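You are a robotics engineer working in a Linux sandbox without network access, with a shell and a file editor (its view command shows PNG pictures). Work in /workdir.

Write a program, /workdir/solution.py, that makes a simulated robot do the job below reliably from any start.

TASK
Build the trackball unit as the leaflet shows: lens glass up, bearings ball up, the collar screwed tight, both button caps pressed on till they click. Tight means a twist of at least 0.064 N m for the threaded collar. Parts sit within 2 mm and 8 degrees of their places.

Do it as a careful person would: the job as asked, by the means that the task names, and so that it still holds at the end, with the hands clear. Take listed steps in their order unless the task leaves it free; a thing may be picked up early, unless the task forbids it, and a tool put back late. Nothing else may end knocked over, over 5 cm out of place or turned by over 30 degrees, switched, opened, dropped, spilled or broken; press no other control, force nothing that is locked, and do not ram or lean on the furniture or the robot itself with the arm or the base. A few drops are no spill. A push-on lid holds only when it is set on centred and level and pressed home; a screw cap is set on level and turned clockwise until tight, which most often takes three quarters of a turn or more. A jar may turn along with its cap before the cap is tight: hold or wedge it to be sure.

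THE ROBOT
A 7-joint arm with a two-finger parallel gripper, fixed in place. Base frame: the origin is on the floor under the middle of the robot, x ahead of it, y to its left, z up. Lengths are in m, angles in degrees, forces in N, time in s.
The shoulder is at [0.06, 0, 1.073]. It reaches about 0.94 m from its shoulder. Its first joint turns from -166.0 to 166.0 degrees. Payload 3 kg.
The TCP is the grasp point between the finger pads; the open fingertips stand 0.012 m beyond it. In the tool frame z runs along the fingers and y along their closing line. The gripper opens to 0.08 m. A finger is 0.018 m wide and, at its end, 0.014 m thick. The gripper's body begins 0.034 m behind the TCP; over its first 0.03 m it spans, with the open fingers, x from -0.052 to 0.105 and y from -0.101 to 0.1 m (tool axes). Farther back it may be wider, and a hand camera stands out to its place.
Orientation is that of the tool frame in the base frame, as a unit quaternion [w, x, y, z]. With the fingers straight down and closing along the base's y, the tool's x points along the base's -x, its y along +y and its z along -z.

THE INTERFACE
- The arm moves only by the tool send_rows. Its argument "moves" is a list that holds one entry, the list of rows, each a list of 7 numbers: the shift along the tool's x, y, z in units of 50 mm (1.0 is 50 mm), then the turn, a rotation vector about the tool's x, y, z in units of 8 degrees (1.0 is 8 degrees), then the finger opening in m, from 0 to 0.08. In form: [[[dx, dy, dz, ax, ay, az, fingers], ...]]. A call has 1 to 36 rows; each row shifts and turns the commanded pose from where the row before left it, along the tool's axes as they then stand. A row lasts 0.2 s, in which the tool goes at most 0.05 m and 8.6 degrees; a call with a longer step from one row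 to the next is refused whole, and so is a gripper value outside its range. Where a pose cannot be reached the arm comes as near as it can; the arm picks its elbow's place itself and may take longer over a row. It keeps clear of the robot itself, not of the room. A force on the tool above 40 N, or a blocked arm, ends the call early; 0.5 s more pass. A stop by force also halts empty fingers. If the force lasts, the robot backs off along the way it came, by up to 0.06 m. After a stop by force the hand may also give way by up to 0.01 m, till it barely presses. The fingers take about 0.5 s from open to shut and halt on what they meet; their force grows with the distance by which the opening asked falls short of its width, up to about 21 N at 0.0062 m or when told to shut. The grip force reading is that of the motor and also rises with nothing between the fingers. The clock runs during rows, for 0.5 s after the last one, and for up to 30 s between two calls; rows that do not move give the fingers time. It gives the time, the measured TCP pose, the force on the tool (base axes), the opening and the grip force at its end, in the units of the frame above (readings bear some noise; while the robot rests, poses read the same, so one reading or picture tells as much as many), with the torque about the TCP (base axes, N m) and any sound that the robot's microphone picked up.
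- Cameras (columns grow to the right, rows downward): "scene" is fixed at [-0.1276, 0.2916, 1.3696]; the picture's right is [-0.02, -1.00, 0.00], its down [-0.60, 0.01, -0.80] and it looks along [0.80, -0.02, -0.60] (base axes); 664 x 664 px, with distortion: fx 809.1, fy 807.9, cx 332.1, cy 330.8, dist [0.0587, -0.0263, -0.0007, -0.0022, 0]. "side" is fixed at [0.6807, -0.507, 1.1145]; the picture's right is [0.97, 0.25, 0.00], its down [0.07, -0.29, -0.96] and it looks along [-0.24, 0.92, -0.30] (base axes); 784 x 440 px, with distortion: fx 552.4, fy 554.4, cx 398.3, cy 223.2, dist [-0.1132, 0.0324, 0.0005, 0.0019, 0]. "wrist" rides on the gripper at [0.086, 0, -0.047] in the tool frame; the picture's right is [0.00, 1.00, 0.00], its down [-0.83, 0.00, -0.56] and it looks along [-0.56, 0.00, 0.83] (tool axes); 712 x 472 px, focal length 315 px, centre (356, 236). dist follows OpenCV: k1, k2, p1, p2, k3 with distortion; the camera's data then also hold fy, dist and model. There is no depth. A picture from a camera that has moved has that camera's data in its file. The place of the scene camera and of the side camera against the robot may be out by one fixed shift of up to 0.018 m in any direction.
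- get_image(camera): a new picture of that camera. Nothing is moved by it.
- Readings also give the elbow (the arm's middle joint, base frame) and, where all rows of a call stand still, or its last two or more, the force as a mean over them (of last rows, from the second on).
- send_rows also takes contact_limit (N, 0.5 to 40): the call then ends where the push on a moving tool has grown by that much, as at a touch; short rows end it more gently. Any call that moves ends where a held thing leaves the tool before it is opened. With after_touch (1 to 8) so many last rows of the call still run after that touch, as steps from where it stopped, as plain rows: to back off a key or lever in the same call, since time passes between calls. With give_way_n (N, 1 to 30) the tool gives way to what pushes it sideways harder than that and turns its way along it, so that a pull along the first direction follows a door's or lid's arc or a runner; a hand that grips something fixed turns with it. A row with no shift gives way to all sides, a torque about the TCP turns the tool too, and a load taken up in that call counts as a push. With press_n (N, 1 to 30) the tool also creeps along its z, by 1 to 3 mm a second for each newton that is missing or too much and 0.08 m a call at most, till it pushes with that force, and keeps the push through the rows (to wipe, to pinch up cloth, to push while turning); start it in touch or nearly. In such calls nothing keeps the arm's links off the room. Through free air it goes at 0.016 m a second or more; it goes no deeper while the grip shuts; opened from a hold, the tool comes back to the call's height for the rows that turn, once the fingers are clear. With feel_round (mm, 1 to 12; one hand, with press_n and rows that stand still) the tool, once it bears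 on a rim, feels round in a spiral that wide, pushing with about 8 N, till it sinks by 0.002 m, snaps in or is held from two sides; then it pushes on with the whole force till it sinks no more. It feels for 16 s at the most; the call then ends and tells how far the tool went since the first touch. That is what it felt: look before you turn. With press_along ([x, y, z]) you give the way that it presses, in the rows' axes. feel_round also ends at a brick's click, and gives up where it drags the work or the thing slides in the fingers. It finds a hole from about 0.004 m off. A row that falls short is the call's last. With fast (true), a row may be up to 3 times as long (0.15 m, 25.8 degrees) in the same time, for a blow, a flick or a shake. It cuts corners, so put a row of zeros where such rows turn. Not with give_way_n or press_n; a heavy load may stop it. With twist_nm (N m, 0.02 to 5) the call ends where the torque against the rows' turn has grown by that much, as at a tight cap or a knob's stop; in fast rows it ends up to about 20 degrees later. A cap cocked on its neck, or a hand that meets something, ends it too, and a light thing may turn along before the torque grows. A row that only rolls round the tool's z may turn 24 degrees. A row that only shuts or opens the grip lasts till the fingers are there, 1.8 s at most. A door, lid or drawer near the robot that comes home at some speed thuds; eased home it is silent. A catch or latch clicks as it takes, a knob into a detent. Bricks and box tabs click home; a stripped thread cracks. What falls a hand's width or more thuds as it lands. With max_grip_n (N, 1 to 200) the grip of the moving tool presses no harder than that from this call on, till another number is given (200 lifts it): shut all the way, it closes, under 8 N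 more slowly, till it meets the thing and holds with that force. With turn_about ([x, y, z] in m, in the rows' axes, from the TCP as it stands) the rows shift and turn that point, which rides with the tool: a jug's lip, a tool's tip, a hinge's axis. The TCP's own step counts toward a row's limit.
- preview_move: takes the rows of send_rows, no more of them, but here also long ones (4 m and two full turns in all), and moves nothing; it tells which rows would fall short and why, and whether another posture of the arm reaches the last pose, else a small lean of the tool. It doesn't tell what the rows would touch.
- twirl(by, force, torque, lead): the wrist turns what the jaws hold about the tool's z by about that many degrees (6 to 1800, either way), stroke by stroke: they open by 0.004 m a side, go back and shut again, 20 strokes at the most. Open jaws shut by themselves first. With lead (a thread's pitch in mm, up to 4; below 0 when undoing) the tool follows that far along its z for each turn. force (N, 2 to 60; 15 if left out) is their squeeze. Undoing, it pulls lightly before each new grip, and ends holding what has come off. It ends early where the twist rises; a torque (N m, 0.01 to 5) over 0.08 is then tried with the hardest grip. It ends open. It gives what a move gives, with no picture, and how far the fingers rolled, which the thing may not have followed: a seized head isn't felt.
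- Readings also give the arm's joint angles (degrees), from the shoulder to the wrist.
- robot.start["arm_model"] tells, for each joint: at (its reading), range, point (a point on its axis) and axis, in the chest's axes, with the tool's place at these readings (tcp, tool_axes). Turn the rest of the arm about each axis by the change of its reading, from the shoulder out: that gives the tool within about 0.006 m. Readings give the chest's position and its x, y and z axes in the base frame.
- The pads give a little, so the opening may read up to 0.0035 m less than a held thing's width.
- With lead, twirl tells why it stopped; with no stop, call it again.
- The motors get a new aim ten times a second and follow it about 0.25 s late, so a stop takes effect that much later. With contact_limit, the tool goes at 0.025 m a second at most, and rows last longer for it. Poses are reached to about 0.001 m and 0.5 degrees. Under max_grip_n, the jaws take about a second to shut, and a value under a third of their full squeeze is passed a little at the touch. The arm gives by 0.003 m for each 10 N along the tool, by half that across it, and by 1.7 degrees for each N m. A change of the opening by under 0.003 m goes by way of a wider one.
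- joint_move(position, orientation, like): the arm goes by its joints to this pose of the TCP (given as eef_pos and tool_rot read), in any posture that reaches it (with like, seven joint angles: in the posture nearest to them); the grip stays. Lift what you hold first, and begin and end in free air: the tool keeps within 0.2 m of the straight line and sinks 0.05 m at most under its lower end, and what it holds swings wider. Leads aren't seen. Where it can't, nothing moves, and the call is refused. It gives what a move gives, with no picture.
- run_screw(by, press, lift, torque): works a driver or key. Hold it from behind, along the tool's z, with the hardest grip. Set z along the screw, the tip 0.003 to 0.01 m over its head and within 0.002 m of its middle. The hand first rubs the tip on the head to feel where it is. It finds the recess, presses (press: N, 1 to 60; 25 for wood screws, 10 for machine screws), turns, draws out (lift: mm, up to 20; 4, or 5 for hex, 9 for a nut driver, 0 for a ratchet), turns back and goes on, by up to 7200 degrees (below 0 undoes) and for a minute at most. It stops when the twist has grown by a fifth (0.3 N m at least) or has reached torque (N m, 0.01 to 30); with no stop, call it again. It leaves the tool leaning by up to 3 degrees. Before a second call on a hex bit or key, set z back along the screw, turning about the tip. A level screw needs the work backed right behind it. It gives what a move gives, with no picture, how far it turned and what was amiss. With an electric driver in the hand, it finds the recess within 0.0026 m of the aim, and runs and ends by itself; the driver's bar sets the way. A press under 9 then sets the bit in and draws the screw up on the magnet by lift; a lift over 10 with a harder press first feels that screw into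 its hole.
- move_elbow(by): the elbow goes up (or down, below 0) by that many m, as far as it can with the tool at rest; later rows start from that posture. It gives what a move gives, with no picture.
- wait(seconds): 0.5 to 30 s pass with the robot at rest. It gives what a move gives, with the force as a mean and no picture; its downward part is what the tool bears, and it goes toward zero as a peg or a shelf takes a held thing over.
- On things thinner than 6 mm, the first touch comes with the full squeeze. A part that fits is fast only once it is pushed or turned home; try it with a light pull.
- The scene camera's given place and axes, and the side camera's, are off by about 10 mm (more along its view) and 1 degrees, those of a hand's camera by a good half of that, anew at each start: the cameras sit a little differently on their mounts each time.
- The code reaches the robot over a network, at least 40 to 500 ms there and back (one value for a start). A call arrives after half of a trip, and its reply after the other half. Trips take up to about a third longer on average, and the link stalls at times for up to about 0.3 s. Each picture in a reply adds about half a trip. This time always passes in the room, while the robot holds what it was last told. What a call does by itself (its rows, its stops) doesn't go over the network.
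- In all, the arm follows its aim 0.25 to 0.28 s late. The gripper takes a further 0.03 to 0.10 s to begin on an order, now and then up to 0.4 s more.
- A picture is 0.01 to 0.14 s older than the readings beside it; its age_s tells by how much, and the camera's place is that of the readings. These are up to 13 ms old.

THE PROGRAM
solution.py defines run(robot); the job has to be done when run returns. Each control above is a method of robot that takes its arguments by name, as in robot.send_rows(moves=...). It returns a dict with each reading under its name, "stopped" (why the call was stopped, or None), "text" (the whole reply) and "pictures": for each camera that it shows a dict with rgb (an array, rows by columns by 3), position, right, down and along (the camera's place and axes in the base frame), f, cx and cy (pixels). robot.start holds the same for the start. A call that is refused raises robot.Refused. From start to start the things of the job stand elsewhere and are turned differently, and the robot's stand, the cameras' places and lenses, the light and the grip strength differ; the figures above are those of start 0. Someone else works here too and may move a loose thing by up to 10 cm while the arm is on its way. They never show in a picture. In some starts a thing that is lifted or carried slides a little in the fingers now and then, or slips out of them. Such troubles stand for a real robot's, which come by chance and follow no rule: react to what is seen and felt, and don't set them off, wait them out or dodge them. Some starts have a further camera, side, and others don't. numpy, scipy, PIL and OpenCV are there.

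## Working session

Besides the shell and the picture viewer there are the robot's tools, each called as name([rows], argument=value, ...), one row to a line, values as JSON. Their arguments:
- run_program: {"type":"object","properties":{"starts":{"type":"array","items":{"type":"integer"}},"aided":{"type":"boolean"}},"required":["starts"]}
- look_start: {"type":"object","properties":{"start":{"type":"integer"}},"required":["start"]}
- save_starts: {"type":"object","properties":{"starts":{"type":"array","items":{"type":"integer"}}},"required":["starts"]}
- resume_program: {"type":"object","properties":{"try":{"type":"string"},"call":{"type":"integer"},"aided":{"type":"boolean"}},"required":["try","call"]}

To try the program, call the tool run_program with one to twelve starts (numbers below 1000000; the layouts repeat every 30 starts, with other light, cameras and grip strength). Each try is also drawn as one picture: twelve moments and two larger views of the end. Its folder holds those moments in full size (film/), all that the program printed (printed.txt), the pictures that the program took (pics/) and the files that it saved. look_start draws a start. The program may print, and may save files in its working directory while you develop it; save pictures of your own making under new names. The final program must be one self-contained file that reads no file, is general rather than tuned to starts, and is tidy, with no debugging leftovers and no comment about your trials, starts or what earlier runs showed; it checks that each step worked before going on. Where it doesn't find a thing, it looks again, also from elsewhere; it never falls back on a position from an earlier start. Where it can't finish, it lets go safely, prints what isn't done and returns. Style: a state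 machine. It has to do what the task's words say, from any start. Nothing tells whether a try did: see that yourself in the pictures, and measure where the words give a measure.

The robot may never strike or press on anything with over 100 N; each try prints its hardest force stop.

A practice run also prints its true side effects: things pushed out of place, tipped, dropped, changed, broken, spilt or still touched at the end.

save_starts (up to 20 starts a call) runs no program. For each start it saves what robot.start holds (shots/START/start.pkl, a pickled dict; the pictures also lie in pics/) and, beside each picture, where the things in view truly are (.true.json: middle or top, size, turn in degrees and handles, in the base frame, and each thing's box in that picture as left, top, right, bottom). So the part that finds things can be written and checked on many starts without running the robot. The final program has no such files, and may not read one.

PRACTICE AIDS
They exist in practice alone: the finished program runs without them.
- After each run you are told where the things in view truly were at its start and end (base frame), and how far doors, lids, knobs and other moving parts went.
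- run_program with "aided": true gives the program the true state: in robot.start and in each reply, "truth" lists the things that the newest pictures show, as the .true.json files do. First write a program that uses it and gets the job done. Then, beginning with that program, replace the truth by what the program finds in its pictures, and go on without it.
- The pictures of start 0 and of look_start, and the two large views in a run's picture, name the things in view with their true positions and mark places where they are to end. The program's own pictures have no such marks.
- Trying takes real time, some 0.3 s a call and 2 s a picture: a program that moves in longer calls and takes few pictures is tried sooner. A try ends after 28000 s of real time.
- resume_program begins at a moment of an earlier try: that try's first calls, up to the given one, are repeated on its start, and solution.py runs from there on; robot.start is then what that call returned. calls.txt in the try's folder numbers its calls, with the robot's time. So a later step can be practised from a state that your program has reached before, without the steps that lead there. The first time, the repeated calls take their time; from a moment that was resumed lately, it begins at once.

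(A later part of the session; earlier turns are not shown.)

View /workdir/tmp/out3.png

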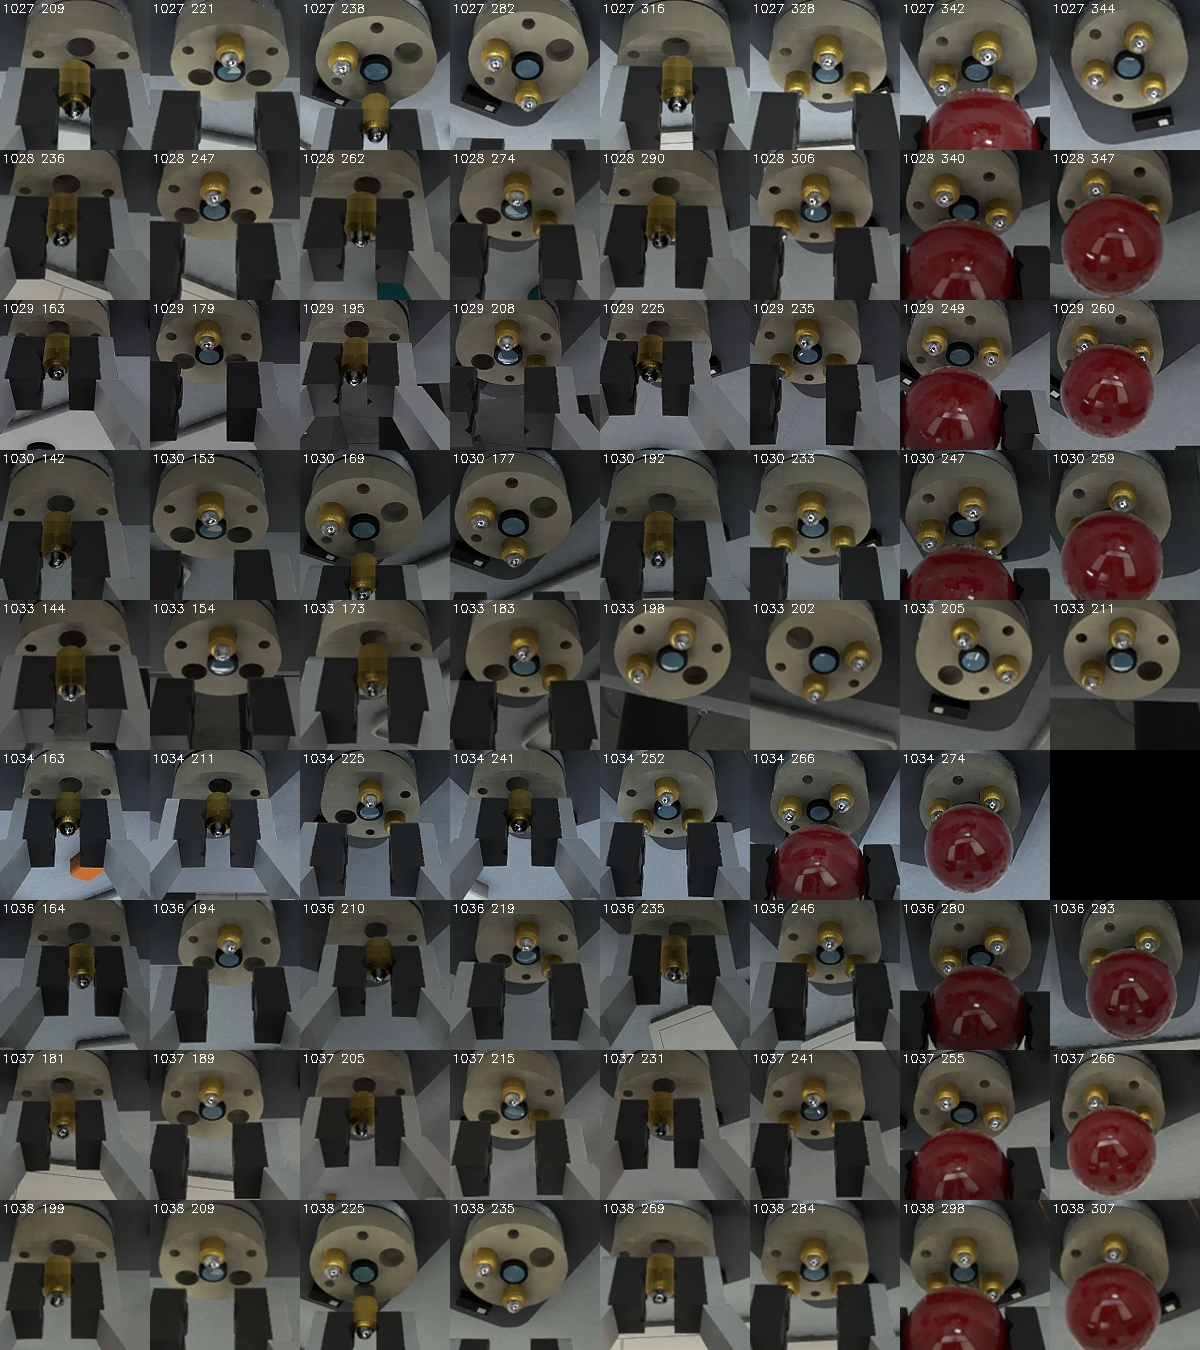

